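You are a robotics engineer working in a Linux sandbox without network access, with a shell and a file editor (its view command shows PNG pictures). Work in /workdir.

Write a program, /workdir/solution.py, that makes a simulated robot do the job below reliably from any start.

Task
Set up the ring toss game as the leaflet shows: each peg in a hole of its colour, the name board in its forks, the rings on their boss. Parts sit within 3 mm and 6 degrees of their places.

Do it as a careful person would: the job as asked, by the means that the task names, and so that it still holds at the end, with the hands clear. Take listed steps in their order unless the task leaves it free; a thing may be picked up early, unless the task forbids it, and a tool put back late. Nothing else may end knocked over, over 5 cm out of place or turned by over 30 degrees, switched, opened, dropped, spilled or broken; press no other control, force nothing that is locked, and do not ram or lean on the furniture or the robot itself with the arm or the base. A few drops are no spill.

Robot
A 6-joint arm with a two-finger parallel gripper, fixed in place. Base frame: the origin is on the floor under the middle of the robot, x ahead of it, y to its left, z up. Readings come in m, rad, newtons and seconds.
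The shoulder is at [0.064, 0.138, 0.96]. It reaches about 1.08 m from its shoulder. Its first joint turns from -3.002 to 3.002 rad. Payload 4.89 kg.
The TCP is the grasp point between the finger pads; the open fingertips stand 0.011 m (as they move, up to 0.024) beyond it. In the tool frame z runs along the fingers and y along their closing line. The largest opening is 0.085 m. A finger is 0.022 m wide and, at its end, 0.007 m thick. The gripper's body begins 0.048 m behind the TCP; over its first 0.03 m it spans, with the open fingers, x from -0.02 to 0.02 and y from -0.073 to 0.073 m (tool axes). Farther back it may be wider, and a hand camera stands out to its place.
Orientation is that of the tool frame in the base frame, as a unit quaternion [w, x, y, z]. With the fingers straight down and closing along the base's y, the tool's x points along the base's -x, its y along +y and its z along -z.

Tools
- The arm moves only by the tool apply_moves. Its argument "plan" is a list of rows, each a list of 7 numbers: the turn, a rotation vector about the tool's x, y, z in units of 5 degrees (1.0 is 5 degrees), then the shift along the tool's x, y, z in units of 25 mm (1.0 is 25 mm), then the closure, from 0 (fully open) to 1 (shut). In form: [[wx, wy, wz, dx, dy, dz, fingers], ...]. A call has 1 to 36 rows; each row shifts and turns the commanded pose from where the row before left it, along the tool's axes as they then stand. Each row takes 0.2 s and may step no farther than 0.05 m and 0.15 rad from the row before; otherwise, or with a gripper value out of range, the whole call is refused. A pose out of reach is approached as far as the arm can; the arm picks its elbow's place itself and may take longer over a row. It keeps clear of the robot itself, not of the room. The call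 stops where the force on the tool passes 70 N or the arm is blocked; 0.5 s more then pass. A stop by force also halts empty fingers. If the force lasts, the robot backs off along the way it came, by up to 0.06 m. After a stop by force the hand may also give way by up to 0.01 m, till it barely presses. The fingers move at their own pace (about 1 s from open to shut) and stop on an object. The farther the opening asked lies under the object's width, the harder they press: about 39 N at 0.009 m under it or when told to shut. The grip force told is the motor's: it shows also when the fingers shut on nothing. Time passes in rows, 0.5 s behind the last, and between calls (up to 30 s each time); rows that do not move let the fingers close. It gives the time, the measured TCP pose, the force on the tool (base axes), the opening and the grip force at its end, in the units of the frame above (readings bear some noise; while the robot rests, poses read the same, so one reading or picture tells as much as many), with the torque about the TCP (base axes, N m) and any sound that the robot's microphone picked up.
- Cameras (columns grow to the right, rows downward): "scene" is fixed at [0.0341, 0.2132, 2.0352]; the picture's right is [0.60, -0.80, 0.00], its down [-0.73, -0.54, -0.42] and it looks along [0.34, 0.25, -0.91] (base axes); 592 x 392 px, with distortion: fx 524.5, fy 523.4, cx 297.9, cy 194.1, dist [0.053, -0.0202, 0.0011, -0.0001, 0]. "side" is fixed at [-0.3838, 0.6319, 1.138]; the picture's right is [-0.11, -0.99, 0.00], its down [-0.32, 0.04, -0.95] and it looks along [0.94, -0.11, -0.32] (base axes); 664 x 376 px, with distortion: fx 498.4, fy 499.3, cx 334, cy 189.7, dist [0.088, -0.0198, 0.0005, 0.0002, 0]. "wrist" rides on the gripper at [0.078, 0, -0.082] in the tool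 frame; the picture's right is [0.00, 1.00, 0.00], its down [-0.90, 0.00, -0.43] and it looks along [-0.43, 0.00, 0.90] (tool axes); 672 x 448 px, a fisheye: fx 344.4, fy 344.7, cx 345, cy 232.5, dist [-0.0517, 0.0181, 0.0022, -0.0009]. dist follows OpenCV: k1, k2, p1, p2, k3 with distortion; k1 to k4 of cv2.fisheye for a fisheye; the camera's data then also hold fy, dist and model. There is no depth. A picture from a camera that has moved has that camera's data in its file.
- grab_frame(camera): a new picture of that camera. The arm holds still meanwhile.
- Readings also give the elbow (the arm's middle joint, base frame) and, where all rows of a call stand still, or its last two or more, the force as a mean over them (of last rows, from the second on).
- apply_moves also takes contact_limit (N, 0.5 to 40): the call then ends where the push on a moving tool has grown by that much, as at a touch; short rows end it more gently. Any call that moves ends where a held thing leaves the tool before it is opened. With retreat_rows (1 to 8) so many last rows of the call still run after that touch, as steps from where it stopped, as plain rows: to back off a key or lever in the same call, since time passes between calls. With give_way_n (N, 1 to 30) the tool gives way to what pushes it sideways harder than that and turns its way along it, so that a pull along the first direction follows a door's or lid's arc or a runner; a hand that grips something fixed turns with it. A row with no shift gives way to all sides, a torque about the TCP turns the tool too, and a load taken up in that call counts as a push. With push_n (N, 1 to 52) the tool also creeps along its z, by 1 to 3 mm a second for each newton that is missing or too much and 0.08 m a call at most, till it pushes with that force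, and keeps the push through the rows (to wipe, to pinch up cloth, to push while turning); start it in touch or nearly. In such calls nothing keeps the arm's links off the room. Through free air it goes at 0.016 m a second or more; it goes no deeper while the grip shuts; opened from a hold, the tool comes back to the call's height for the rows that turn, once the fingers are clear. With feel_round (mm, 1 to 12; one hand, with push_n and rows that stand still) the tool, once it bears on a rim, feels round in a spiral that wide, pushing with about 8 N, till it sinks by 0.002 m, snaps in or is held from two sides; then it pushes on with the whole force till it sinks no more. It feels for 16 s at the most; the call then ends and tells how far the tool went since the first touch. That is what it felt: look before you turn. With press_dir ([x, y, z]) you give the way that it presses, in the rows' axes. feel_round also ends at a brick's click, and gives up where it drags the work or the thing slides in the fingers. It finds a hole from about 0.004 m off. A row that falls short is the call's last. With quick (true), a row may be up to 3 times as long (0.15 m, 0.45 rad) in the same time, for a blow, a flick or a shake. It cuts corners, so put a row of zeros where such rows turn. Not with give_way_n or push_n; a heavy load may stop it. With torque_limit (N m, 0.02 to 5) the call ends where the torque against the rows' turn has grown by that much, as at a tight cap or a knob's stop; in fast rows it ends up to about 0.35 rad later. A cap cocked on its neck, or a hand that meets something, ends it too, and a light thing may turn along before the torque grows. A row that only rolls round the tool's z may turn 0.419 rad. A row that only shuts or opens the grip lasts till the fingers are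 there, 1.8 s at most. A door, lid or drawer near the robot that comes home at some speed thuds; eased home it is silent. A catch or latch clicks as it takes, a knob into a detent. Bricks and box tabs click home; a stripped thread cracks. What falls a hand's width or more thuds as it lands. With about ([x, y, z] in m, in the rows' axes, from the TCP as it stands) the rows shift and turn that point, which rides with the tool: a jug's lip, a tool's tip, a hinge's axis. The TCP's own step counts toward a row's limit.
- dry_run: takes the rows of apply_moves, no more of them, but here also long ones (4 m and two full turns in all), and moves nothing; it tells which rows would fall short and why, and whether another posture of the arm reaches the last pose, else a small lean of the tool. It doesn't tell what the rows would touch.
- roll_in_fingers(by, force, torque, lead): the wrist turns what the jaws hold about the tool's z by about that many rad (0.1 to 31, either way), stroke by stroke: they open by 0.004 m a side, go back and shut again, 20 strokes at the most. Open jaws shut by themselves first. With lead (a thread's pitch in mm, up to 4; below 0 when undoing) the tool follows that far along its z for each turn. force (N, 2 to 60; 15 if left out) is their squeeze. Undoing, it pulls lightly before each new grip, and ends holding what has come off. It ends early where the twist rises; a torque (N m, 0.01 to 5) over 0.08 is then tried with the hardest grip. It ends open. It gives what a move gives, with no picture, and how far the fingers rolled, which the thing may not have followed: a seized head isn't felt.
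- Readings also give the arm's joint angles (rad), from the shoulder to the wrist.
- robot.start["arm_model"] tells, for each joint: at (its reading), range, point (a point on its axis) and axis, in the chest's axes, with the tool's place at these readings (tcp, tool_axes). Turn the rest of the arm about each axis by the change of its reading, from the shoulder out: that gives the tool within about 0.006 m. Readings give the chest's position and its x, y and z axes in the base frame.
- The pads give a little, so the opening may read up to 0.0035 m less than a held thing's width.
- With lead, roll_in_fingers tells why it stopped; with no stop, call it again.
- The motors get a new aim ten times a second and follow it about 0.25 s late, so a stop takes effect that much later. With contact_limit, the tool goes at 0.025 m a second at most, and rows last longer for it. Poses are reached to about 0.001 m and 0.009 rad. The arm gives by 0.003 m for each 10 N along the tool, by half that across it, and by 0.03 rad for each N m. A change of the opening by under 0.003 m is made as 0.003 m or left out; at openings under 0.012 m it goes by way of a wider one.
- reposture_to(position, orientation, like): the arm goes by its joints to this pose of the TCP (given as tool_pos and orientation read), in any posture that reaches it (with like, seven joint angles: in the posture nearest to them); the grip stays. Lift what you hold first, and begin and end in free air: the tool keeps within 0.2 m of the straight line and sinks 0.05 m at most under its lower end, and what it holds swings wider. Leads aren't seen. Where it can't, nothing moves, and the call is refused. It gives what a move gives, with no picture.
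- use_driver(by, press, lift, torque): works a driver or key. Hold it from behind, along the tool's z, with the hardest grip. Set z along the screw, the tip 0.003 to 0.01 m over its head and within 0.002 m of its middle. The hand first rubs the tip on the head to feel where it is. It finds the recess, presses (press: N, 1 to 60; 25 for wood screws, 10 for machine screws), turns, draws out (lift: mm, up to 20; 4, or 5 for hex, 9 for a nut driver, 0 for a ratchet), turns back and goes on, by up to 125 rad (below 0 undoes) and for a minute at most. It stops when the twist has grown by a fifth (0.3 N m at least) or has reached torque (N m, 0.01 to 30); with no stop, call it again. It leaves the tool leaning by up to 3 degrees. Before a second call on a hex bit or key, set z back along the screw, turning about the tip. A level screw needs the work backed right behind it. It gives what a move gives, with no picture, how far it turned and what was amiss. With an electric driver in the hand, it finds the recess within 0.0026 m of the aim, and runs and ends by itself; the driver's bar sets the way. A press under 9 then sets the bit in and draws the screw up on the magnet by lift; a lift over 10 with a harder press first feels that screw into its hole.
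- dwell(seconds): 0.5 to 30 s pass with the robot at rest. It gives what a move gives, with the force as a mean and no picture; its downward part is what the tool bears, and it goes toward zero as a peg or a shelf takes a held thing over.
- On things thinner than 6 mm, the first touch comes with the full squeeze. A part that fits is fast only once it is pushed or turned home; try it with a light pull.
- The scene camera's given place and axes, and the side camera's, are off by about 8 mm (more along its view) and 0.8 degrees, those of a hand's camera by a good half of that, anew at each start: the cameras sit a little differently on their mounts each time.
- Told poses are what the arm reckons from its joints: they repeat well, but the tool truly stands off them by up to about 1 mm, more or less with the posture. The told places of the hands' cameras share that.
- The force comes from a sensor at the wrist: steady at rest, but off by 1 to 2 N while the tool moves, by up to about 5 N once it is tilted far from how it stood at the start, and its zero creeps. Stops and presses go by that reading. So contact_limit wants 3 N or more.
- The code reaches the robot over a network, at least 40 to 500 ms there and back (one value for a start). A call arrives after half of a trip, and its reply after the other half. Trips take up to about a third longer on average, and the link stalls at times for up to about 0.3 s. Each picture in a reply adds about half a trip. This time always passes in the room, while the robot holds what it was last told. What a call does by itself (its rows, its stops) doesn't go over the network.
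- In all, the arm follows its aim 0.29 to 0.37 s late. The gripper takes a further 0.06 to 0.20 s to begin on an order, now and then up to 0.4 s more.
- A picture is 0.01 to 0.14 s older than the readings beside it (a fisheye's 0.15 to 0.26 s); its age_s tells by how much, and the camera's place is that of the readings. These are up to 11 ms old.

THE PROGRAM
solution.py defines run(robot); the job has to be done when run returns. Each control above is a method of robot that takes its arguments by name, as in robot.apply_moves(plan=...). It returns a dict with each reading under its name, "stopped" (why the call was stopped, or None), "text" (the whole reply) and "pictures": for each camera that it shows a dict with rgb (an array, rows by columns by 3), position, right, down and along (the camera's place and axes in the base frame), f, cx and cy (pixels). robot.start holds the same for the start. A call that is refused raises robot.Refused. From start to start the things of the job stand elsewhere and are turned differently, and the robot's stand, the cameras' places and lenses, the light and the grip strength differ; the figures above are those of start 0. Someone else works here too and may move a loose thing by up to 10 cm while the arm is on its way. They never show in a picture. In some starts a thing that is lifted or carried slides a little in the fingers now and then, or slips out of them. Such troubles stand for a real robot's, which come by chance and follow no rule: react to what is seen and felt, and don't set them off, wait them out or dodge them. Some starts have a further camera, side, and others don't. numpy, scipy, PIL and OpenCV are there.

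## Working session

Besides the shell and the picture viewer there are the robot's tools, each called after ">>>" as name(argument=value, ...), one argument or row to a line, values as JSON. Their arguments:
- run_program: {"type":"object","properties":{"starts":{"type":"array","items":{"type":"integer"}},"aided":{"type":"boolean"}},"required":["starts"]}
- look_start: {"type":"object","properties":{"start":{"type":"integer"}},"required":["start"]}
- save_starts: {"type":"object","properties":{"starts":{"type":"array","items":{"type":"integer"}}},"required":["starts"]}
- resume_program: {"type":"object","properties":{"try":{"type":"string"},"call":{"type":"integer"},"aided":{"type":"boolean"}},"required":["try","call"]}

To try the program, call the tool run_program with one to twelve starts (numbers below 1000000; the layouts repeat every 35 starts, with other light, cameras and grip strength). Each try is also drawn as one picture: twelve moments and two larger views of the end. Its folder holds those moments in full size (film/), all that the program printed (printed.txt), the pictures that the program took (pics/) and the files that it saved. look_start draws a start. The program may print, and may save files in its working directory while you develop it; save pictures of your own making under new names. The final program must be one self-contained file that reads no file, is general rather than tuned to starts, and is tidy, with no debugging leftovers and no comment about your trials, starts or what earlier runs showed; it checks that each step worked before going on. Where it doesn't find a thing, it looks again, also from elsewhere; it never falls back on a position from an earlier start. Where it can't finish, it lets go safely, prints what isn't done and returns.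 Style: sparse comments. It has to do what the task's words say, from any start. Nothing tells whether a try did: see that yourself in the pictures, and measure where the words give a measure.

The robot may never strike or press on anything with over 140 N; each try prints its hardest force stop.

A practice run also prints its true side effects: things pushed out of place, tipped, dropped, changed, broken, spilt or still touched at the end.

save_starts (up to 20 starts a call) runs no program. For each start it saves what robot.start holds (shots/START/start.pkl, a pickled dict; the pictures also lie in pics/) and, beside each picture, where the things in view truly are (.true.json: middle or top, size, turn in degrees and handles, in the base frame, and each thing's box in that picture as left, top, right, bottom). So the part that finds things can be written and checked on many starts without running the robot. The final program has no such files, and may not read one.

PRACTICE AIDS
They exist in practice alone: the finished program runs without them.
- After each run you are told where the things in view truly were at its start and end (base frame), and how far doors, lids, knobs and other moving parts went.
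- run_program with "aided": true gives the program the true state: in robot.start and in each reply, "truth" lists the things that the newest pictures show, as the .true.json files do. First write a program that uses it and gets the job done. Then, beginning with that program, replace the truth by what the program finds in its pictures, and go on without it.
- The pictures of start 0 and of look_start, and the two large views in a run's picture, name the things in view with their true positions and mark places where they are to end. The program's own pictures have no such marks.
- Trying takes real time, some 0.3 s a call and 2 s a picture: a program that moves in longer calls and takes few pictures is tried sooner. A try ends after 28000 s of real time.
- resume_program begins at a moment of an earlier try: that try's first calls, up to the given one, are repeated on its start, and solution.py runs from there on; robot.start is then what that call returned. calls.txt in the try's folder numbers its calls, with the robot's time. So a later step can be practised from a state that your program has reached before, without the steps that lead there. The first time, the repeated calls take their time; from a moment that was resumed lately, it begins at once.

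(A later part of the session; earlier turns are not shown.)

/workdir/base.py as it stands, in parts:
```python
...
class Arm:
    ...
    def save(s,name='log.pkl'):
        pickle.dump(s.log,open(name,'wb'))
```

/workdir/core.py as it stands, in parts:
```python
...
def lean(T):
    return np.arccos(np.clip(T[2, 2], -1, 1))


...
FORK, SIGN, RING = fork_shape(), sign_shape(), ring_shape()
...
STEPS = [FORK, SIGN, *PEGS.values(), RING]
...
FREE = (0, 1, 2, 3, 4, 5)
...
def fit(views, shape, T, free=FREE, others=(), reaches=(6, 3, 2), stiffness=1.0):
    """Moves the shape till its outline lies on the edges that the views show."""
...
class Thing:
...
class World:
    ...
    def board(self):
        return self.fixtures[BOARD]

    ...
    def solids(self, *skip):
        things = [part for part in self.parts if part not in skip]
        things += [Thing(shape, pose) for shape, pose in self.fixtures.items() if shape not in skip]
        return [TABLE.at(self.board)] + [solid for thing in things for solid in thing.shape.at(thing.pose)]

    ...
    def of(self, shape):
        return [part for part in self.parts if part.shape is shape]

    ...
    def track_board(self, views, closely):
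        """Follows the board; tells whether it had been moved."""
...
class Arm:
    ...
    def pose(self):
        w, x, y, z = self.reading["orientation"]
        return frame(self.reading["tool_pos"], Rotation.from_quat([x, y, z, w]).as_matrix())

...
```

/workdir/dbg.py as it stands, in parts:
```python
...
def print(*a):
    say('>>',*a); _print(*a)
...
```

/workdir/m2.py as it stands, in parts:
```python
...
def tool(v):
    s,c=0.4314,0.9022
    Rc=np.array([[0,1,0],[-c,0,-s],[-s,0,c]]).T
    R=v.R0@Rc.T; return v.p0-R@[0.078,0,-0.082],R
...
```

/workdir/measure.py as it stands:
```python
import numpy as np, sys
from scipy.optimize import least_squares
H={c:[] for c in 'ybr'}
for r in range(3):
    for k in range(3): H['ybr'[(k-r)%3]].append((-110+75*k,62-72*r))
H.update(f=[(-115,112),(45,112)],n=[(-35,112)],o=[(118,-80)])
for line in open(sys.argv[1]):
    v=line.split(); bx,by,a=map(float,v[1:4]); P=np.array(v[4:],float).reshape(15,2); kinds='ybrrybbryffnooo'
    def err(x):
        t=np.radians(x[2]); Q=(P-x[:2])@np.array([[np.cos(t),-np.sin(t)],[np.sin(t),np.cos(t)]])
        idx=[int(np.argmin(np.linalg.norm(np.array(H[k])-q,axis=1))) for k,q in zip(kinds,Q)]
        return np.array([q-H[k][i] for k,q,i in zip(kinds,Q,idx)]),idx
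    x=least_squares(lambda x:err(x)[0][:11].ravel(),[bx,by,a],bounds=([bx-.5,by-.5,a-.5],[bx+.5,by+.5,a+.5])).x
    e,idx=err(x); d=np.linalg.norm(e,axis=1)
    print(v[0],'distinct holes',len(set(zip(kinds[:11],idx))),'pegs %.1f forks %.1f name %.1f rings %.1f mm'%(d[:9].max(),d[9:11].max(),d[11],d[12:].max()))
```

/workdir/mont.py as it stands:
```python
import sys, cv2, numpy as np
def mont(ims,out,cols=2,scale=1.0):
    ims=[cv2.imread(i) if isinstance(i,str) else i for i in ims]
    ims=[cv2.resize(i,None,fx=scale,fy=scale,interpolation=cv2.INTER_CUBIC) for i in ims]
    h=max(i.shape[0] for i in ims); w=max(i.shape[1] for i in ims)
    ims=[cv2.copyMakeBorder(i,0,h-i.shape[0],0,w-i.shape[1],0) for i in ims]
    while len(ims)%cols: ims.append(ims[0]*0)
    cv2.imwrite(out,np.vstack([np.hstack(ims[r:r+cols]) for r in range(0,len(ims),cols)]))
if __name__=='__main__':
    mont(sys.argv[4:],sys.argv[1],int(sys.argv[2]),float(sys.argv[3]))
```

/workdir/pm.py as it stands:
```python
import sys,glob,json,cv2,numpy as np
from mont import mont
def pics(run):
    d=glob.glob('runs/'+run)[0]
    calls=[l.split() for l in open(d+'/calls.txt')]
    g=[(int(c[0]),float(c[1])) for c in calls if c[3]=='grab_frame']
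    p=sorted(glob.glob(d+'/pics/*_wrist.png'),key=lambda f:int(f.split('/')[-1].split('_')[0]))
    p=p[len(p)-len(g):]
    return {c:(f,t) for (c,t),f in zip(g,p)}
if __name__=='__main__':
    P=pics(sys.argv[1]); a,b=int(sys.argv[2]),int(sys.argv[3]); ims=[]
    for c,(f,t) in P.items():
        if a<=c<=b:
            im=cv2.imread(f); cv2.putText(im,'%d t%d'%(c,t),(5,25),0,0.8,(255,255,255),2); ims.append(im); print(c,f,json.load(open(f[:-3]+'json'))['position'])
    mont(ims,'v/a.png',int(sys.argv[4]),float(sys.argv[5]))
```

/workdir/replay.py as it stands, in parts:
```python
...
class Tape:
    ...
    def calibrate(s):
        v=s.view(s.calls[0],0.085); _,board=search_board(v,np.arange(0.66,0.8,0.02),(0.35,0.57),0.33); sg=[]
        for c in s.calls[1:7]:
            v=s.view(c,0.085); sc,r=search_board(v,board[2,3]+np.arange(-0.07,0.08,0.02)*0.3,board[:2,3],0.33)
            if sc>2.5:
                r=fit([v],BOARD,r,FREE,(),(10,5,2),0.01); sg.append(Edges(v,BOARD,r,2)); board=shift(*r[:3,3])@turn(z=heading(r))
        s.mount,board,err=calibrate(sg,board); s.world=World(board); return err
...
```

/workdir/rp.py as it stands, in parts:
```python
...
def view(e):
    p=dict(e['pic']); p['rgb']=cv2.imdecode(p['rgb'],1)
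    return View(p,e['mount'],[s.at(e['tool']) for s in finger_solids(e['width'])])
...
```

View /workdir/runs/042_start1081/film.png

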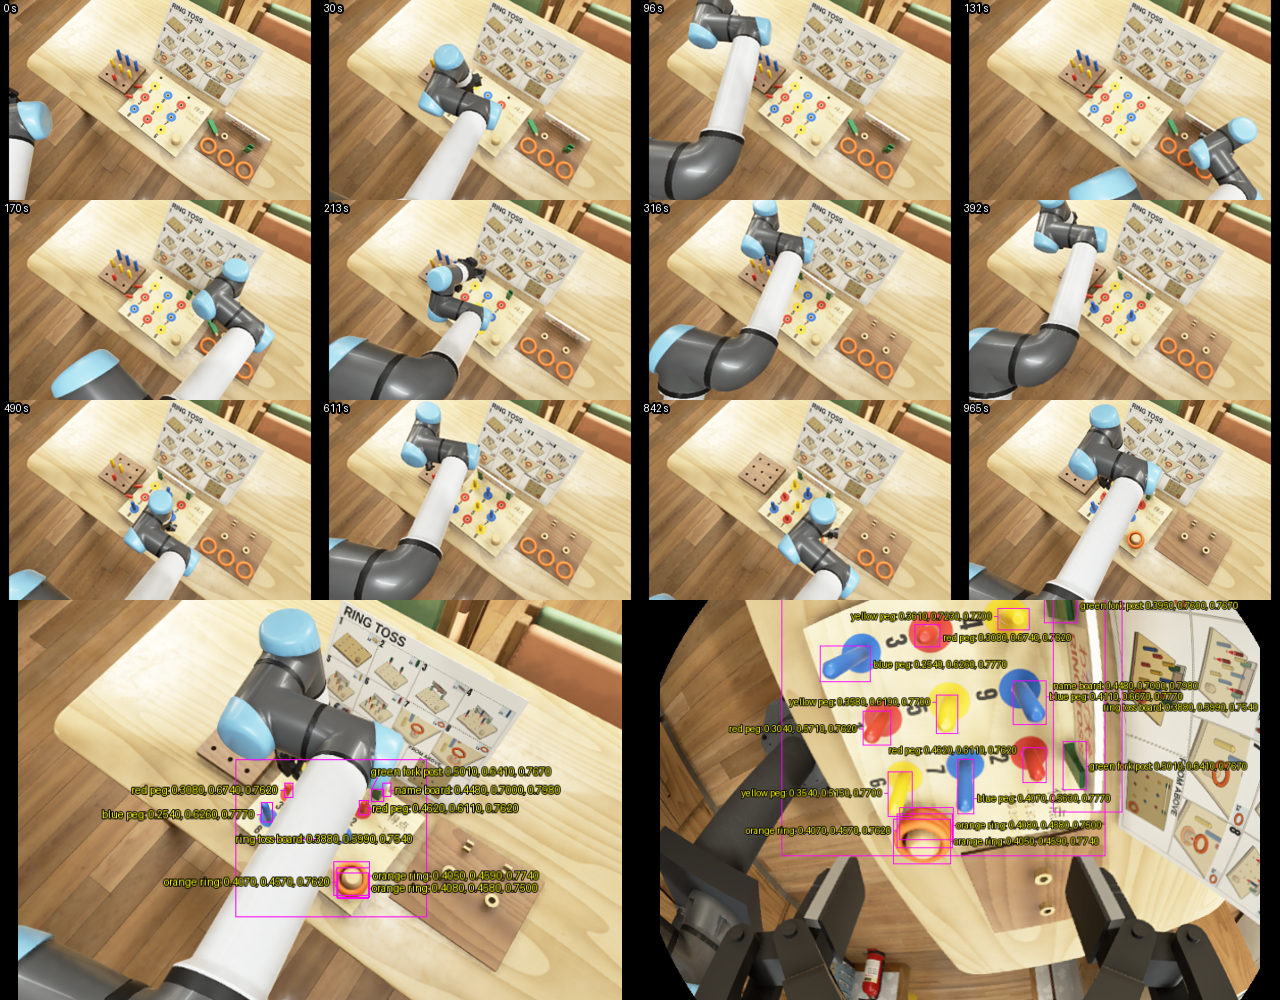

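```bash
cd /workdir && cat > end42.txt <<'E'
1047 452 515 -45 417 637 473 480 370 481 366 585 422 429 317 534 471 584 524 531 420 532 562 563 449 675 506 619 480 375 479 376 480 376
1048 392 600 -47 360 515 257 625 308 570 464 614 360 619 412 565 413 669 310 674 361 723 395 761 504 644 449 703 415 460 415 460 414 460
1050 457 528 -48 427 547 480 595 530 539 373 499 430 651 476 491 323 555 377 603 424 443 571 569 464 688 517 628 477 386 477 387 477 387
1051 293 568 -43 265 481 315 532 364 585 205 636 260 584 157 583 309 637 211 532 255 688 402 617 286 727 344 672 323 428 324 428 323 428
1052 374 518 -38 325 635 400 486 281 577 443 543 355 429 237 521 385 588 296 476 340 532 478 579 352 678 415 629 417 383 419 382 419 383
1053 287 583 -48 257 602 152 610 206 657 360 595 258 706 309 650 306 547 203 554 254 498 293 744 401 625 347 685 308 444 309 443 308 443
1054 265 549 -45 233 566 286 514 179 619 182 515 236 463 129 568 283 618 336 566 230 670 375 597 262 710 318 654 292 409 292 410 292 411
1055 297 569 -47 265 587 317 534 369 583 214 643 264 484 162 593 318 637 213 539 267 692 410 613 300 729 355 671 319 429 319 429 319 429
1056 384 616 -47 351 531 250 640 457 629 300 586 353 635 404 580 406 684 303 690 355 739 497 659 388 776 443 717 406 476 406 476 406 475
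1057 506 571 -46 474 693 370 594 422 644 577 585 474 590 526 640 525 536 422 540 474 486 617 615 506 732 562 673 529 431 529 431 529 430
1080 355 564 -46 324 478 376 528 272 532 428 578 323 582 220 586 375 632 271 636 323 686 468 610 356 724 413 666 380 423 379 423 379 424
1081 388 599 -48 354 515 254 626 308 674 304 571 358 619 407 563 411 667 462 611 361 723 395 760 501 641 448 700 408 458 407 457 405 459
E
python measure.py end42.txt; for d in runs/042_*; do cmp $d/solution.py solution.py; done
```

```text
1047 distinct holes 11 pegs 1.0 forks 0.6 name 0.4 rings 1.0 mm
1048 distinct holes 11 pegs 0.8 forks 0.4 name 0.6 rings 0.8 mm
1050 distinct holes 11 pegs 0.9 forks 0.1 name 0.7 rings 0.7 mm
1051 distinct holes 11 pegs 0.9 forks 1.0 name 0.9 rings 0.8 mm
1052 distinct holes 11 pegs 1.0 forks 0.6 name 0.7 rings 1.2 mm
1053 distinct holes 11 pegs 1.0 forks 0.7 name 0.9 rings 2.2 mm
1054 distinct holes 11 pegs 1.0 forks 0.8 name 0.6 rings 1.8 mm
1055 distinct holes 11 pegs 1.1 forks 0.7 name 0.6 rings 0.6 mm
1056 distinct holes 11 pegs 1.1 forks 0.5 name 0.9 rings 1.0 mm
1057 distinct holes 11 pegs 1.1 forks 1.4 name 1.1 rings 0.8 mm
1080 distinct holes 11 pegs 0.7 forks 1.2 name 1.9 rings 1.0 mm
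1081 distinct holes 11 pegs 0.8 forks 0.8 name 0.5 rings 2.9 mm
```

```bash
cd /workdir && python - <<'E'
from PIL import Image, ImageDraw
import glob
runs=sorted(glob.glob('runs/042_*'))
W,H=520,350
sheet=Image.new('RGB',(W*4,H*3))
for i,r in enumerate(runs):
    f=sorted(glob.glob(r+'/pics/*wrist*.png'))[-1]
    im=Image.open(f).convert('RGB').resize((W,H))
    ImageDraw.Draw(im).text((5,5),r[-4:],fill='magenta')
    sheet.paste(im,(W*(i%4),H*(i//4)))
sheet.save('v/ends42.png')
E
```

```text
(no output)
```

View /workdir/v/ends42.png

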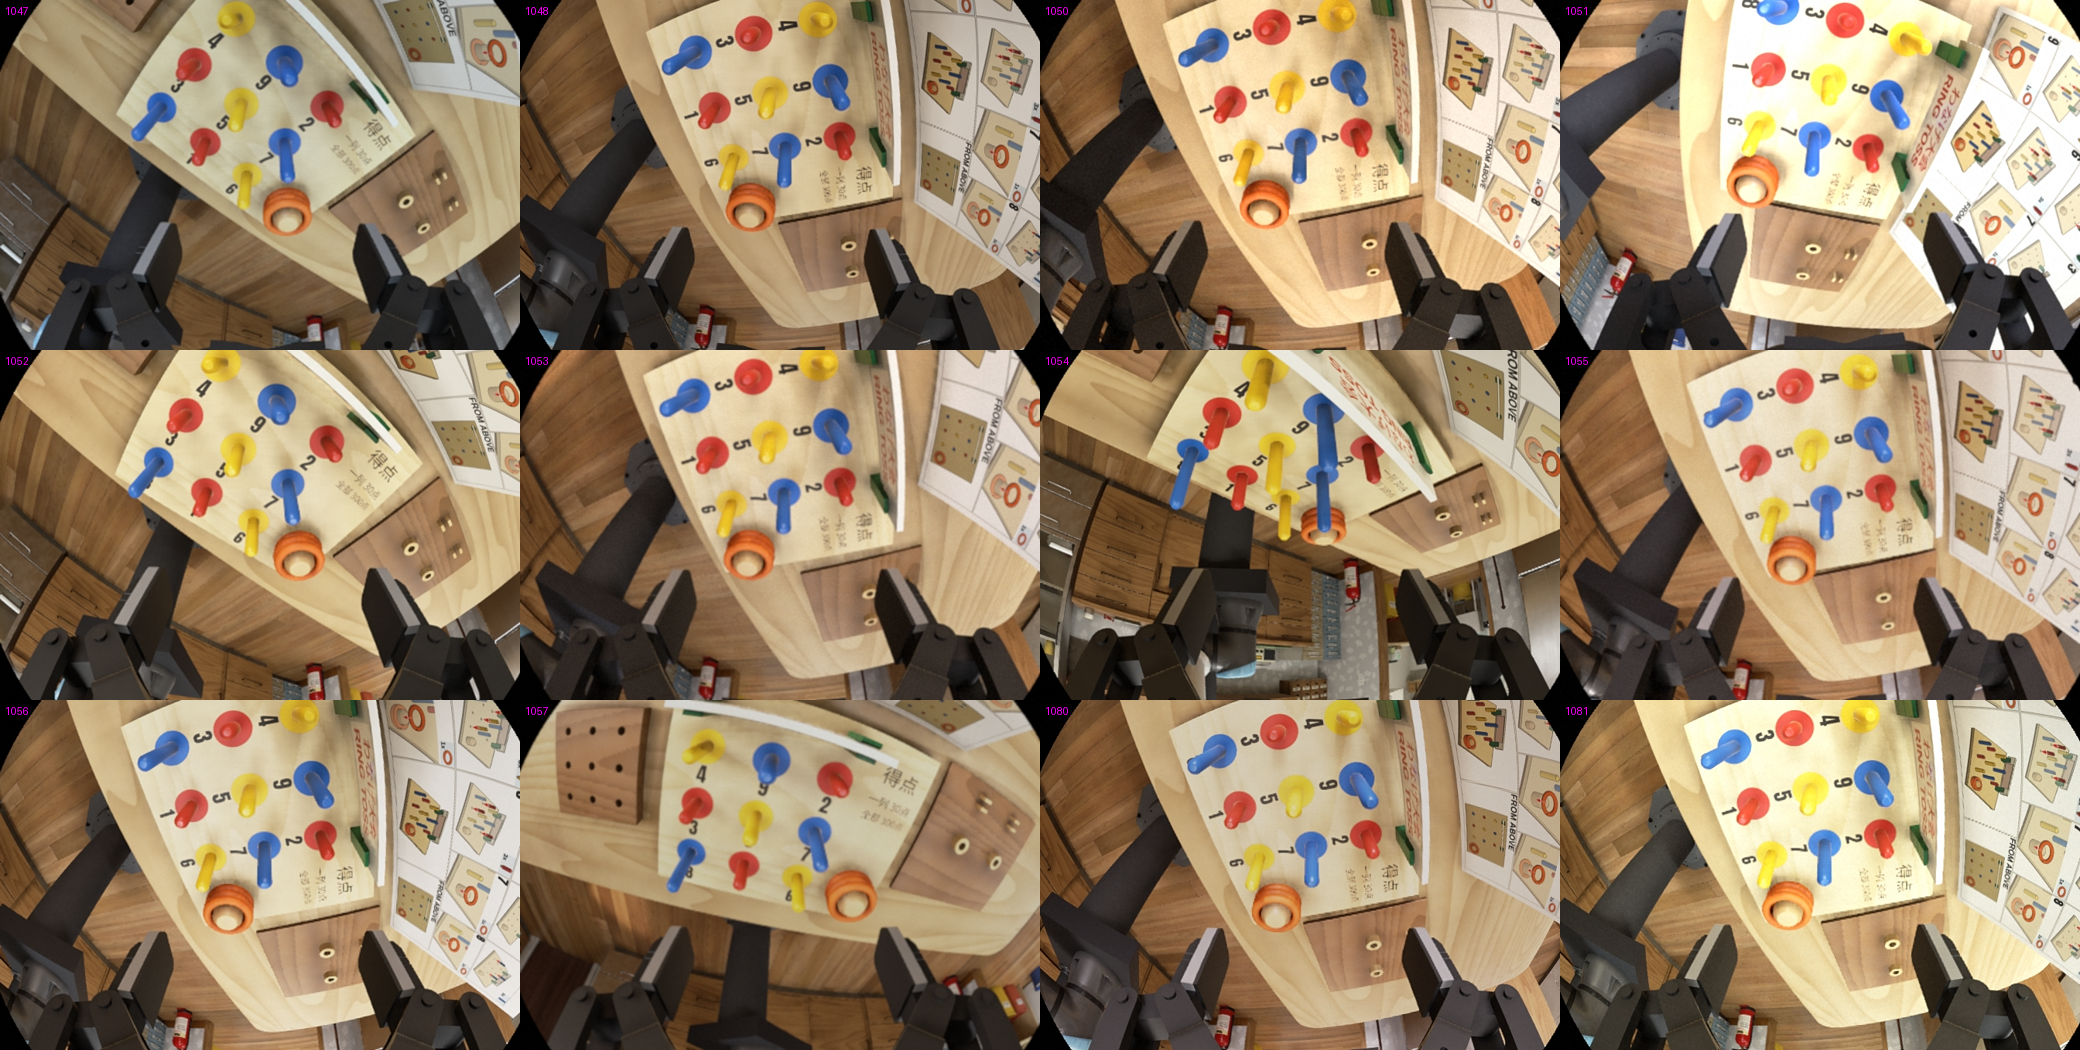

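```bash
cd /workdir && cat src/e_job.py
```

```text
# ---------------------------------------------------------------- the job

class Job:
    def __init__(self, robot):
        self.robot, self.arm = robot, Arm(robot)
        self.mount = np.eye(4)
        self.world = self.planner = None
        self.held = self.grasp = None
        self.doubted = np.zeros(3)
        self.searched = False
        self.obstacle = None

    # ---- looking

    def snap(self):
        picture = self.robot.grab_frame(camera="wrist")["pictures"]["wrist"]
        return View(picture, self.mount, [s.at(self.arm.pose) for s in finger_solids(self.arm.width)])

    def views(self, spot, count, reach=0.2):
        views = []
        for tool in self.planner.viewpoints(spot, count, self.arm.aim, reach):
            self.hover(tool, 0)
            if distance(tool, self.arm.aim) > 5 * MM:
                self.move([tool])
            views.append(self.snap())
        return views

    def look(self, spot, count, radius):
        self.world.update(self.views(spot, count, 0.2 + radius / 2), spot, radius)

    def spot_board(self):
        """The board's rough pose, from any camera."""
        pictures, home = dict(self.robot.start["pictures"]), self.arm.aim
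        for angle in (0, 0.5, 1.0, 1.5, -0.5, -1.0, -1.5):
            if angle:
                self.arm.follow(self.arm.swing(self.arm.aim, turn(z=angle) @ home))
                pictures = {name: self.robot.grab_frame(camera=name)["pictures"][name] for name in pictures}
            found = []
            for view in map(View, pictures.values()):
                heights = [z for z in view.eye[2] - np.geomspace(0.15, 1.7, 45) if 0.55 < z < 0.95]
                found.append(search_board(view, heights, (0.3, 0.3 * np.sign(angle + 0.1)), 0.8))
            score, board = max(found, key=lambda entry: entry[0])
            if score > 3.3:
                return board
        raise Trouble("the board is nowhere to be seen")

    def locate_board(self):
        """Finds the board closely, and with it how the wrist camera sits on its mount."""
        board = self.spot_board()
        for count, reach in ((1, 0.4), (6, 0.25), (6, 0.25), (6, 0.28)):
            self.world = World(board)
            self.planner = Planner(self.arm.model, self.world)
            sightings = []
            for view in self.views(carry(board, (-0.035, -0.01, BOARD_TOP)), count, reach):
                heights = board[2, 3] + np.arange(-0.07, 0.08, 0.02) * (1 if count == 1 else 0.3)
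                score, rough = search_board(view, heights, board[:2, 3], 0.33)
                if score > 2.5:
                    rough = fit([view], BOARD, rough, FREE, (), (10, 5, 2), 0.01)
                    sightings.append(Edges(view, BOARD, rough, 2))
                    board = shift(*rough[:3, 3]) @ turn(z=heading(rough))
            if len(sightings) > 3:
                mount, fine, error = calibrate(sightings, board)
                say("calibration", len(sightings), error, mount[:3, 3] / MM, fine[:3, 3] / MM)
                if error < 0.8:
                    self.mount, self.world.fixtures[BOARD] = mount, fine
                    return
        raise Trouble("the board can't be made out")

    def search(self, done):
        """Looks over the table, nearest spots first, till done() holds."""
        near = self.world.last_seen
        grid = [(x, y) for x in (-0.28, 0.3) for y in (0.04, -0.17, 0.25)]
        grid += [(0, 0), (0, -0.2), (-0.52, 0.15), (-0.52, -0.1), (0.55, 0.15), (0.55, -0.1)]
        spots = sorted(carry(self.world.board, [(x, y, 0.03) for x, y in grid]), key=lambda s: np.linalg.norm(s - near))
        for spot in [np.r_[near[:2], self.world.table + 0.03], *spots]:
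            self.look(spot, 4, 0.2)
            say("search", [len(self.world.of(s)) for s in STEPS])
            if done():
                return True
        return False

    def survey(self):
        for x in (0.3, -0.28):
            self.look(carry(self.world.board, (x, 0.04, 0.03)), 4, 0.2)
        if not {RACK, TRAY} <= self.world.located:
            self.search(lambda: {RACK, TRAY} <= self.world.located)

    # ---- moving

    def move(self, path, step=0.04, **options):
        stopped = self.arm.follow(path, step, **options)
        self.check_grip()
        say(*["stopped", stopped[:120]] if stopped and "as much as was asked" not in stopped else [])
        if stopped and not options:
            raise Trouble("the arm was stopped")
        return stopped

    def check_grip(self):
        if self.held and self.arm.width < self.grasp.width - 4 * MM:
            name, self.held = self.held.shape.name, None
            self.world.last_seen, self.searched = self.arm.pose[:3, 3], False
            raise Trouble(f"a {name} slipped out of the fingers")

    def hover(self, goal, rise):
        """Goes by the lowest clear way to a point over the goal, at least rise above it."""
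        if sideways(goal) != sideways(self.arm.aim):
            self.flip_wrist(goal)
        start, skin = self.arm.aim, hand_skin(round(self.arm.width, 3))
        if self.held:
            skin = np.vstack([skin, carry(invert(self.grasp.pose), self.held.shape.skin)])
        floors = [0] if self.held and self.world.missing() == 1 else [HEADROOM, 0]
        for floor, bow in itertools.product(floors, (0, 0.05, 0.1, 0.2)):
            line = self.arm.swing(start, lift(goal, rise), bow)
            if path := line and self.planner.arch(line, skin, self.world.table + floor):
                break
        else:
            raise Trouble("there is no clear way")
        if path[0][2, 3] > start[2, 3] + MM:
            self.move(path[:1], 0.025)
        if not np.allclose(path[0], path[-1], atol=1e-4):
            self.move(path[1:], 0.03 if self.held else 0.045)

    def flip_wrist(self, goal):
        board = self.world.board
        down = hand_down(carry(board, (-0.035, -0.05, 0.3)), heading(board) - np.pi / 2)
        level = at_height(goal if sideways(goal) else self.arm.aim, down[2, 3]) @ shift(z=-0.08)
        self.hover(down if sideways(goal) else level, 0)
        self.arm.reposture(level if sideways(goal) else down)
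        say("  flipped", self.arm.reading["stopped"], np.array(self.arm.reading["joint angles"]), self.arm.width / MM)
        self.check_grip()

    def lower(self, goal, past=0.0):
        """Feels its way down to the goal, or a little past it; tells how far above the goal it ended."""
        self.move([at_height(goal, self.arm.aim[2, 3])], 0.01)
        for _ in range(4):
            before = self.arm.pose[2, 3]
            stopped = self.move([lift(goal, -past)], 0.004, contact_limit=4)
            height = self.arm.pose[2, 3] - goal[2, 3]
            if not stopped or height < 2 * MM or before - self.arm.pose[2, 3] < MM:
                break
        return height

    def rise(self, height):
        self.move([lift(self.arm.aim, height)], 0.007)

    # ---- handling

    def confirm(self, part):
        """Checks that the part is still where it was seen."""
        view = self.snap()
        tolerance = 0.6 / np.linalg.norm(view.eye - part.middle)
        (expected,), (backed,) = agreement([view], part.shape, part.pose, self.world.solids(part), tolerance)
        say("  confirm", expected, backed / (expected + 1))
        if expected > 20 and backed < 0.3 * expected and np.linalg.norm(part.middle - self.doubted) > 2 * MM:
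            self.doubted = part.middle
            raise Trouble(f"a {part.shape.name} was moved")

    def drag(self, part):
        tool, move = self.planner.drag(part)
        say("drag", part.shape.name, move / MM)
        self.hover(tool, 0.03)
        self.arm.grip(0)
        self.confirm(part)
        height = self.lower(tool, 5 * MM)
        say("  pressed", height / MM, self.arm.reading["wrist_force"])
        if height < 4.5 * MM:
            self.move([self.arm.aim, shift(*move) @ self.arm.aim], 0.003, contact_limit=15, **self.arm.pressing(5))
            self.arm.resync()
            say("  dragged", self.arm.reading["wrist_force"])
            part.pose = shift(*(self.arm.pose - tool)[:2, 3]) @ part.pose
        self.rise(0.03)

    def take(self, part, grasp, stance):
        say("take", part.shape.name, grasp.width / MM, stance.opening / MM, np.degrees(lean(part.pose)), np.degrees(np.pi - lean(stance.tool)), grasp.cost, stance.cost)
        self.hover(stance.tool, 0.03)
        self.arm.grip(stance.opening)
        idle = self.arm.load
        self.confirm(part)
        self.planner.failed.append(stance.tool)
        if self.lower(stance.tool) > 2.5 * MM:
            raise Trouble(f"something is in the way of a {part.shape.name}")
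        self.confirm(part)
        self.arm.grip(0)
        width, pose = self.arm.width, stance.part
        if abs(width - grasp.width) > 4.5 * MM:
            self.arm.grip(stance.opening)
            raise Trouble(f"the fingers missed a {part.shape.name}")
        if part.shape is FORK and grasp.width < 0.03 and (width > 21 * MM) != (grasp.width > 21 * MM):
            pose = pose @ turn(z=np.pi / 2)
        # The pads centre the part and square it to themselves.
        error = invert(stance.tool) @ self.arm.pose
        planned = invert(pose) @ stance.tool
        self.grasp = Grasp(planned @ shift(error[0, 3], 0, error[2, 3]) @ turn(y=rotvec(error)[1]), width, 0)
        self.held = part
        self.world.parts.remove(part)
        self.rise(0.025)
        say("  load", self.arm.load - idle)
        if self.arm.load > idle + 2.5:
            self.rise(-0.025)
            self.release(stance.opening, pose)
            raise Trouble(f"a {part.shape.name} sticks where it stands")
        self.planner.failed.pop()

    def inspect(self):
        """Looks at how the part sits in the fingers; gives the picture."""
        view, tool, shape = self.snap(), self.arm.pose, self.held.shape
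        before = invert(self.grasp.pose)
        held = before if shape is RING else in_hand(view, shape, tool, before, self.world.solids())
        say(*["  in hand", (held - before)[:3, 3] / MM, np.degrees(rotvec(held @ invert(before))[1])] * int(distance(held, before) > 1e-4))
        self.grasp.pose = invert(held)
        view.hand += shape.at(tool @ held)
        return view

    def aim_at(self, stance):
        """Brings the part over the stance's target; the target, or None if it has to be chosen anew."""
        world, target = self.world, stance.part
        self.hover(target @ self.grasp.pose, 0.055)
        view, board = self.inspect(), world.board
        if world.track_board([view], stance.kind == "place"):
            return None
        if stance.kind == "place":
            target = world.board @ invert(board) @ target
        clear = self.planner.crowding(target @ self.grasp.pose, self.grasp.width, world.solids(), [], -2 * MM)
        return target if clear else None

    def seat(self, target, kind):
        """Lowers the held part onto its target; tells whether it is in far enough to be let go."""
        shape = self.held.shape
        slack, past = (3 * MM, 0) if kind == "slots" else ({SIGN: 10, RING: 6}.get(shape, 9) * MM, 6 * MM)
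        height = self.lower(target @ self.grasp.pose, past)
        say("  touch", kind, height / MM)
        if kind == "rest" or height < slack:
            return True
        self.inspect()
        height = (self.arm.pose - target @ self.grasp.pose)[2, 3]
        if height > 30 * MM:
            self.obstacle = self.world.last_seen = target[:3, 3]
            raise Trouble(f"something is in the way of a {shape.name}")
        if slack < height < 20 * MM and shape.length:
            self.arm.feel_round()
            self.check_grip()
            height = (self.arm.pose - target @ self.grasp.pose)[2, 3]
            say("  felt", height / MM, (self.arm.pose - target @ self.grasp.pose)[:2, 3] / MM)
            self.inspect()
            if height < -6 * MM or lean(self.arm.pose @ invert(self.grasp.pose)) > 0.35:
                raise Trouble(f"a {shape.name} turned in the fingers")
        return height < slack

    def put(self):
        part = self.held
        self.hover(self.arm.aim, 0)
        self.inspect()
        for x, y in ((0, 0), (0, 0), (2, 0), (-2, 0), (0, 2), (0, -2), (3, 2), (-3, -2)):
            stance = self.planner.put(part, self.grasp)
            say("put", stance.kind, np.degrees(np.pi - lean(stance.tool)), stance.cost)
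            target = self.aim_at(stance)
            if target is None:
                continue
            if self.seat(shift(*self.world.board[:3, :2] @ (x * MM, y * MM)) @ target, stance.kind):
                self.release(stance.opening, target)
                return
            self.rise(0.025)
        self.obstacle = stance.part[:3, 3]
        raise Trouble(f"a {part.shape.name} won't go in")

    def release(self, opening, pose):
        part, self.held = self.held, None
        part.pose = pose
        self.world.parts.append(part)
        self.arm.grip(opening)
        if part.shape is RING and self.world.placed(part):
            self.centre(part, opening)
        if sideways(self.arm.aim):
            self.move([self.arm.aim @ shift(z=-0.03)], 0.003, contact_limit=8)
        self.rise(0.03)

    def centre(self, ring, opening):
        """A ring has some play on the boss; one that ends to one side is gripped again and set right."""
        tool = at_height(ring.pose @ self.grasp.pose, self.arm.aim[2, 3])
        others = self.world.solids(*self.world.of(RING))
        for _ in range(3):
            seen = fit([self.snap()], RING, ring.pose, (0, 1), others, (12, 6, 2))
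            error = (seen - ring.pose)[:3, 3]
            say("  centred", error @ tool[:3, :3] / MM, error / MM, ring.pose[:3, 3] / MM, DEBUG.rings())
            if not 1.6 * MM < np.linalg.norm(error) < 5 * MM:
                return
            along = unit(tool[:3, 0] * (1, 1, 0))
            self.move([shift(*along * (error @ along)) @ tool], 0.003)
            self.arm.grip(0)
            self.rise(3 * MM)
            self.lower(tool, 3 * MM)
            self.arm.grip(opening)

    def recover(self):
        """Sets down what is still held, as gently as can be, and lifts the hand."""
        if self.held:
            try:
                stance = self.planner.stance(self.planner.rests(self.held), self.grasp, self.world.solids())
                if stance:
                    self.hover(stance.tool, 0.03)
                self.lower(stance.tool if stance else at_height(self.arm.aim, self.world.table), 6 * MM)
                self.release(self.grasp.width + 0.012, self.arm.pose @ invert(self.grasp.pose))
            except Trouble:
                self.held = None
        if self.arm.width < 0.012:
            self.arm.grip(0.012)
        if self.arm.aim[2, 3] < self.world.table + HEADROOM:
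            self.arm.follow([lift(self.arm.aim, 0.03)], 0.007)

    # ---- the leaflet's steps

    def fetch(self, part):
        known = len(self.world.parts)
        self.look(part.middle, 2 if lean(part.pose) < 0.1 else 4, 0.02)
        if part in self.world.parts and not self.world.placed(part) and len(self.world.parts) >= known:
            if plan := self.planner.pick(part):
                self.take(part, *plan)
                self.put()
            else:
                self.drag(part)

    def step(self, shape):
        world, tries = self.world, collections.Counter()

        def loose():
            return [part for part in world.of(shape) if not world.placed(part)]

        def awkwardness(part):
            return tries[part] // 2 + lean(part.pose) - 2 * world.on_board(part) + np.linalg.norm(part.middle)

        for _ in range(3 * len(shape.places) + 12):
            try:
                if self.obstacle is not None:
                    spot, self.obstacle = self.obstacle + 0.03 * UP, None
                    self.look(spot, 4, 0.14)
                elif world.missing() and not self.searched:
                    self.searched = not self.search(lambda: not world.missing())
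                elif not world.vacancies(shape):
                    self.look(carry(world.board, np.mean(shape.places, 0)[:3, 3] + 0.03 * UP), 3, 0.14)
                    if not world.vacancies(shape):
                        return
                elif not world.due(shape):
                    return
                elif loose():
                    blockers = [part for T in world.due(shape) for part in world.blockers(shape, T) if tries[part] < 3]
                    part = min(blockers or loose(), key=awkwardness)
                    tries[part] += 1
                    if tries[part] > 8:
                        return
                    self.fetch(part)
                elif not self.search(lambda: loose() or not world.vacancies(shape)):
                    print(f"A {shape.name} is nowhere to be seen.")
                    return
            except (Trouble, self.robot.Refused) as trouble:
                print(f"Trying again: {trouble}.")
                self.recover()

    def work(self):
        self.locate_board()
        self.survey()
        say("survey", [len(self.world.of(s)) for s in STEPS], [k.name for k in self.world.located])
        failures = collections.Counter()
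        for _ in range(4 * len(STEPS)):
            due = [shape for shape in STEPS if self.world.due(shape) and failures[shape] < 3]
            if not due:
                return
            shape = min(due, key=lambda shape: failures[shape])
            self.step(shape)
            failures[shape] += bool(self.world.due(shape))
            if self.world.due(shape) or not self.undone():
                self.look(self.world.board[:3, 3] + 0.05 * UP, 4, 0.2)

    def undone(self):
        return [shape.name for shape in STEPS if not self.world or self.world.vacancies(shape)]


def run(robot):
    job = Job(robot)
    DEBUG.start(job)
    try:
        job.work()
    except (Trouble, robot.Refused) as trouble:
        print(f"Stopping: {trouble}.")
        if job.world:
            job.recover()
    print("Not done: " + ", ".join(job.undone()) + "." if job.undone() else "The game is set up.")
    DEBUG.end()
```

```bash
cd /workdir && cat replay.py; tail -45 runs/042_start1081/calls.txt | cut -c1-200
```

```text
from rp import *
import json, pm
def load_pic(f):
    p=json.load(open(f[:-3]+'json')); p['rgb']=cv2.imread(f)[...,::-1].copy(); return p
CAM=frame((0.078,0,-0.082),np.c_[(0,1,0),(-0.902,0,-0.431),(-0.431,0,0.902)])
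class Tape:
    def __init__(s,run):
        s.P=pm.pics(run); s.mount=np.eye(4); s.calls=sorted(s.P)
    def view(s,c,width=0.03):
        p=load_pic(s.P[c][0]); v=View(p,s.mount); v.tool=v.told@invert(CAM)
        v.hand=[x.at(v.tool) for x in finger_solids(width)]; return v
    def calibrate(s):
        v=s.view(s.calls[0],0.085); _,board=search_board(v,np.arange(0.66,0.8,0.02),(0.35,0.57),0.33); sg=[]
        for c in s.calls[1:7]:
            v=s.view(c,0.085); sc,r=search_board(v,board[2,3]+np.arange(-0.07,0.08,0.02)*0.3,board[:2,3],0.33)
            if sc>2.5:
                r=fit([v],BOARD,r,FREE,(),(10,5,2),0.01); sg.append(Edges(v,BOARD,r,2)); board=shift(*r[:3,3])@turn(z=heading(r))
        s.mount,board,err=calibrate(sg,board); s.world=World(board); return err
    def survey(s):
        w=s.world
        for k,x in enumerate((0.3,-0.28)):
            w.update([s.view(c,0.085) for c in s.calls[7+4*k:11+4*k]],carry(w.board,(x,0.04,0.03)),0.2)
358 868.6 s apply_moves
359 870.1 s apply_moves
360 870.3 s grab_frame
361 875.4 s apply_moves
362 875.6 s grab_frame
363 877.1 s apply_moves
364 881.1 s apply_moves
365 882.5 s apply_moves
366 882.7 s grab_frame
367 885.0 s apply_moves
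368 886.8 s apply_moves
369 890.6 s apply_moves
370 890.7 s grab_frame
371 895.7 s apply_moves
372 895.8 s grab_frame
373 901.2 s apply_moves
374 901.4 s grab_frame
375 902.9 s apply_moves
376 909.3 s apply_moves
377 909.4 s grab_frame
378 911.8 s apply_moves
379 913.8 s apply_moves
380 914.0 s grab_frame
381 918.2 s apply_moves
382 918.4 s grab_frame
383 919.9 s apply_moves
384 923.9 s apply_moves
385 925.3 s apply_moves
386 925.5 s grab_frame
387 927.8 s apply_moves
388 929.6 s apply_moves
389 934.1 s apply_moves
390 934.2 s grab_frame
391 939.0 s apply_moves
392 939.1 s grab_frame
393 944.1 s apply_moves
394 944.2 s grab_frame
395 952.6 s apply_moves
396 952.8 s grab_frame
397 957.7 s apply_moves
398 957.9 s grab_frame
399 961.6 s apply_moves
400 961.8 s grab_frame
401 965.1 s apply_moves
402 965.3 s grab_frame
```

```bash
cd /workdir && export OMP_NUM_THREADS=1 && cat rp.py | head -30; cat > t70.py <<'E'
from replay import *
import glob,os
for run in sorted(os.path.basename(d) for d in glob.glob('runs/042_*')):
    t=Tape(run); t.calibrate(); w=t.world
    vs=[t.view(c,0.085) for c in t.calls[-7:]]
    w.parts=[Thing(s,w.board@P) for s in STEPS for P in s.places]
    w.track_board(vs[-4:],True); w.track_board(vs,True)
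    top=w.of(RING)[2]
    oth=w.solids(*w.of(RING))
    T=fit(vs,RING,top.pose,(0,1),oth,(4,3,2,2))
    T6=fit(vs,RING,T,FREE,oth,(3,2,2))
    e=(T[:3,3]-top.pose[:3,3])*1000
    v=t.view(t.calls[-8],0.069); tool=v.tool
    seen=fit([v],RING,top.pose,(0,1),oth,(12,6,2))
    e2=(seen-top.pose)[:3,3]*1000
    print(run,t.calls[-8],'end',np.round(e[:2],1),'%.1f'%np.hypot(*e[:2]),'tilt %.1f'%np.degrees(lean(T6)),'at release',np.round(e2[:2],1),'%.1f'%np.hypot(*e2[:2]),'tool axes end',np.round(e@tool[:3,:3],1)[:2],'rel',np.round(e2@tool[:3,:3],1)[:2],flush=True)
E
python t70.py; python pm.py 042_start1081 376 402 4 0.75
```

```text
import pickle,glob,sys
from core import *
import core, tr
core.say=lambda *a:None
SH={s.name:s for s in STEPS+[BOARD,RACK,TRAY,LEAFLET]}
def load(run):
    d=sorted(glob.glob('runs/'+run+'*'))[0]
    return pickle.load(open(d+'/log.pkl','rb')), int(d.split('start')[1])
def world(e):
    w=World(e['fix']['board']); w.fixtures={SH[k]:v for k,v in e['fix'].items()}; w.located={SH[k] for k in e['loc']}
    w.parts=[Thing(SH[n],T) for n,T in e['parts']]; return w
def view(e):
    p=dict(e['pic']); p['rgb']=cv2.imdecode(p['rgb'],1)
    return View(p,e['mount'],[s.at(e['tool']) for s in finger_solids(e['width'])])
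def planner(e,s):
    return Planner(Kinematics(tr.start(s%35)),world(e))
def bf(w,T):
    E=invert(w.board)@T; return 'xyz %s axis %s'%(np.round(E[:3,3]*1000,1),np.round(E[:3,2],2))
def sheet(ims,n=3,k=1.0,out='v/a.png'):
    ims=[cv2.resize(np.clip(i,0,255).astype(np.uint8),None,fx=k,fy=k,interpolation=cv2.INTER_AREA) for i in ims]
    while len(ims)%n: ims.append(ims[0]*0)
    cv2.imwrite(out,np.vstack([np.hstack(ims[i:i+n]) for i in range(0,len(ims),n)]))
def show(L,idx,n=3,k=0.66):
    ims=[]
    for i in idx:
        im=np.ascontiguousarray(view(L[i]).rgb[...,::-1]).astype(np.uint8); cv2.putText(im,'%d t%d'%(i,L[i]['t']),(5,25),0,0.8,(255,255,255),2); ims.append(im)
    sheet(ims,n,k)
def changes(L,name,a=0,b=None):
    last=set()
    for i,e in list(enumerate(L))[a:b]:
042_start1047 376 end [0.1 0.6] 0.6 tilt 1.6 at release [1.  1.4] 1.8 tool axes end [-0.2  0.6] rel [-1.4  1.1]
042_start1048 430 end [0.2 0.8] 0.8 tilt 2.0 at release [-0.2  0. ] 0.2 tool axes end [-0.8  0.1] rel [0.  0.2]
042_start1050 416 end [-0.3  0.5] 0.6 tilt 2.0 at release [-0.2  0.6] 0.6 tool axes end [-0.4  0.4] rel [-0.5  0.4]
042_start1051 403 end [-0.7 -0.6] 0.9 tilt 1.7 at release [-0.8 -0.5] 0.9 tool axes end [0.7 0.5] rel [0.7 0.6]
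042_start1052 477 end [0.5 0.3] 0.6 tilt 1.2 at release [0.3 0.3] 0.4 tool axes end [-0.6  0.1] rel [-0.4  0.1]
042_start1053 460 end [0.3 1.3] 1.4 tilt 3.2 at release [0.2 1.2] 1.2 tool axes end [-1.4  0.1] rel [-1.2  0.2]
042_start1054 418 end [0.2 1.2] 1.2 tilt 0.4 at release [0.2 1.4] 1.5 tool axes end [-1.2  0.1] rel [-1.4  0.1]
042_start1055 368 end [-0.   0.9] 0.9 tilt 1.3 at release [-0.1  1. ] 1.0 tool axes end [-0.8  0.3] rel [-1.   0.4]
042_start1056 381 end [0.  0.8] 0.8 tilt 1.1 at release [0.3 0.3] 0.4 tool axes end [-0.7  0.2] rel [-0.4 -0.2]
042_start1057 399 end [-0.1 -0.4] 0.4 tilt 2.3 at release [-0.1 -0.3] 0.4 tool axes end [ 0.1 -0.3] rel [ 0.2 -0.3]
042_start1080 424 end [-0.2  0.4] 0.5 tilt 2.0 at release [-0.8  0. ] 0.8 tool axes end [-0.3  0.3] rel [0.2 0.8]
042_start1081 386 end [-2.3  0.9] 2.5 tilt 1.4 at release [0.2 0.1] 0.2 tool axes end [-0.2  2.5] rel [-0.2 -0.1]
377 runs/042_start1081/pics/424_wrist.png [0.5892, 0.2647, 0.8294]
380 runs/042_start1081/pics/427_wrist.png [0.5888, 0.2644, 0.8535]
382 runs/042_start1081/pics/429_wrist.png [0.3839, 0.3842, 0.924]
386 runs/042_start1081/pics/433_wrist.png [0.3836, 0.3846, 0.8696]
390 runs/042_start1081/pics/438_wrist.png [0.5241, 0.4583, 1.0304]
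392 runs/042_start1081/pics/440_wrist.png [0.3494, 0.3566, 1.0304]
394 runs/042_start1081/pics/442_wrist.png [0.3493, 0.5591, 1.0299]
396 runs/042_start1081/pics/444_wrist.png [0.5185, 0.5986, 1.0419]
398 runs/042_start1081/pics/446_wrist.png [0.3235, 0.4872, 1.0413]
400 runs/042_start1081/pics/448_wrist.png [0.1541, 0.5992, 0.9585]
402 runs/042_start1081/pics/450_wrist.png [0.3228, 0.7113, 1.041]
```

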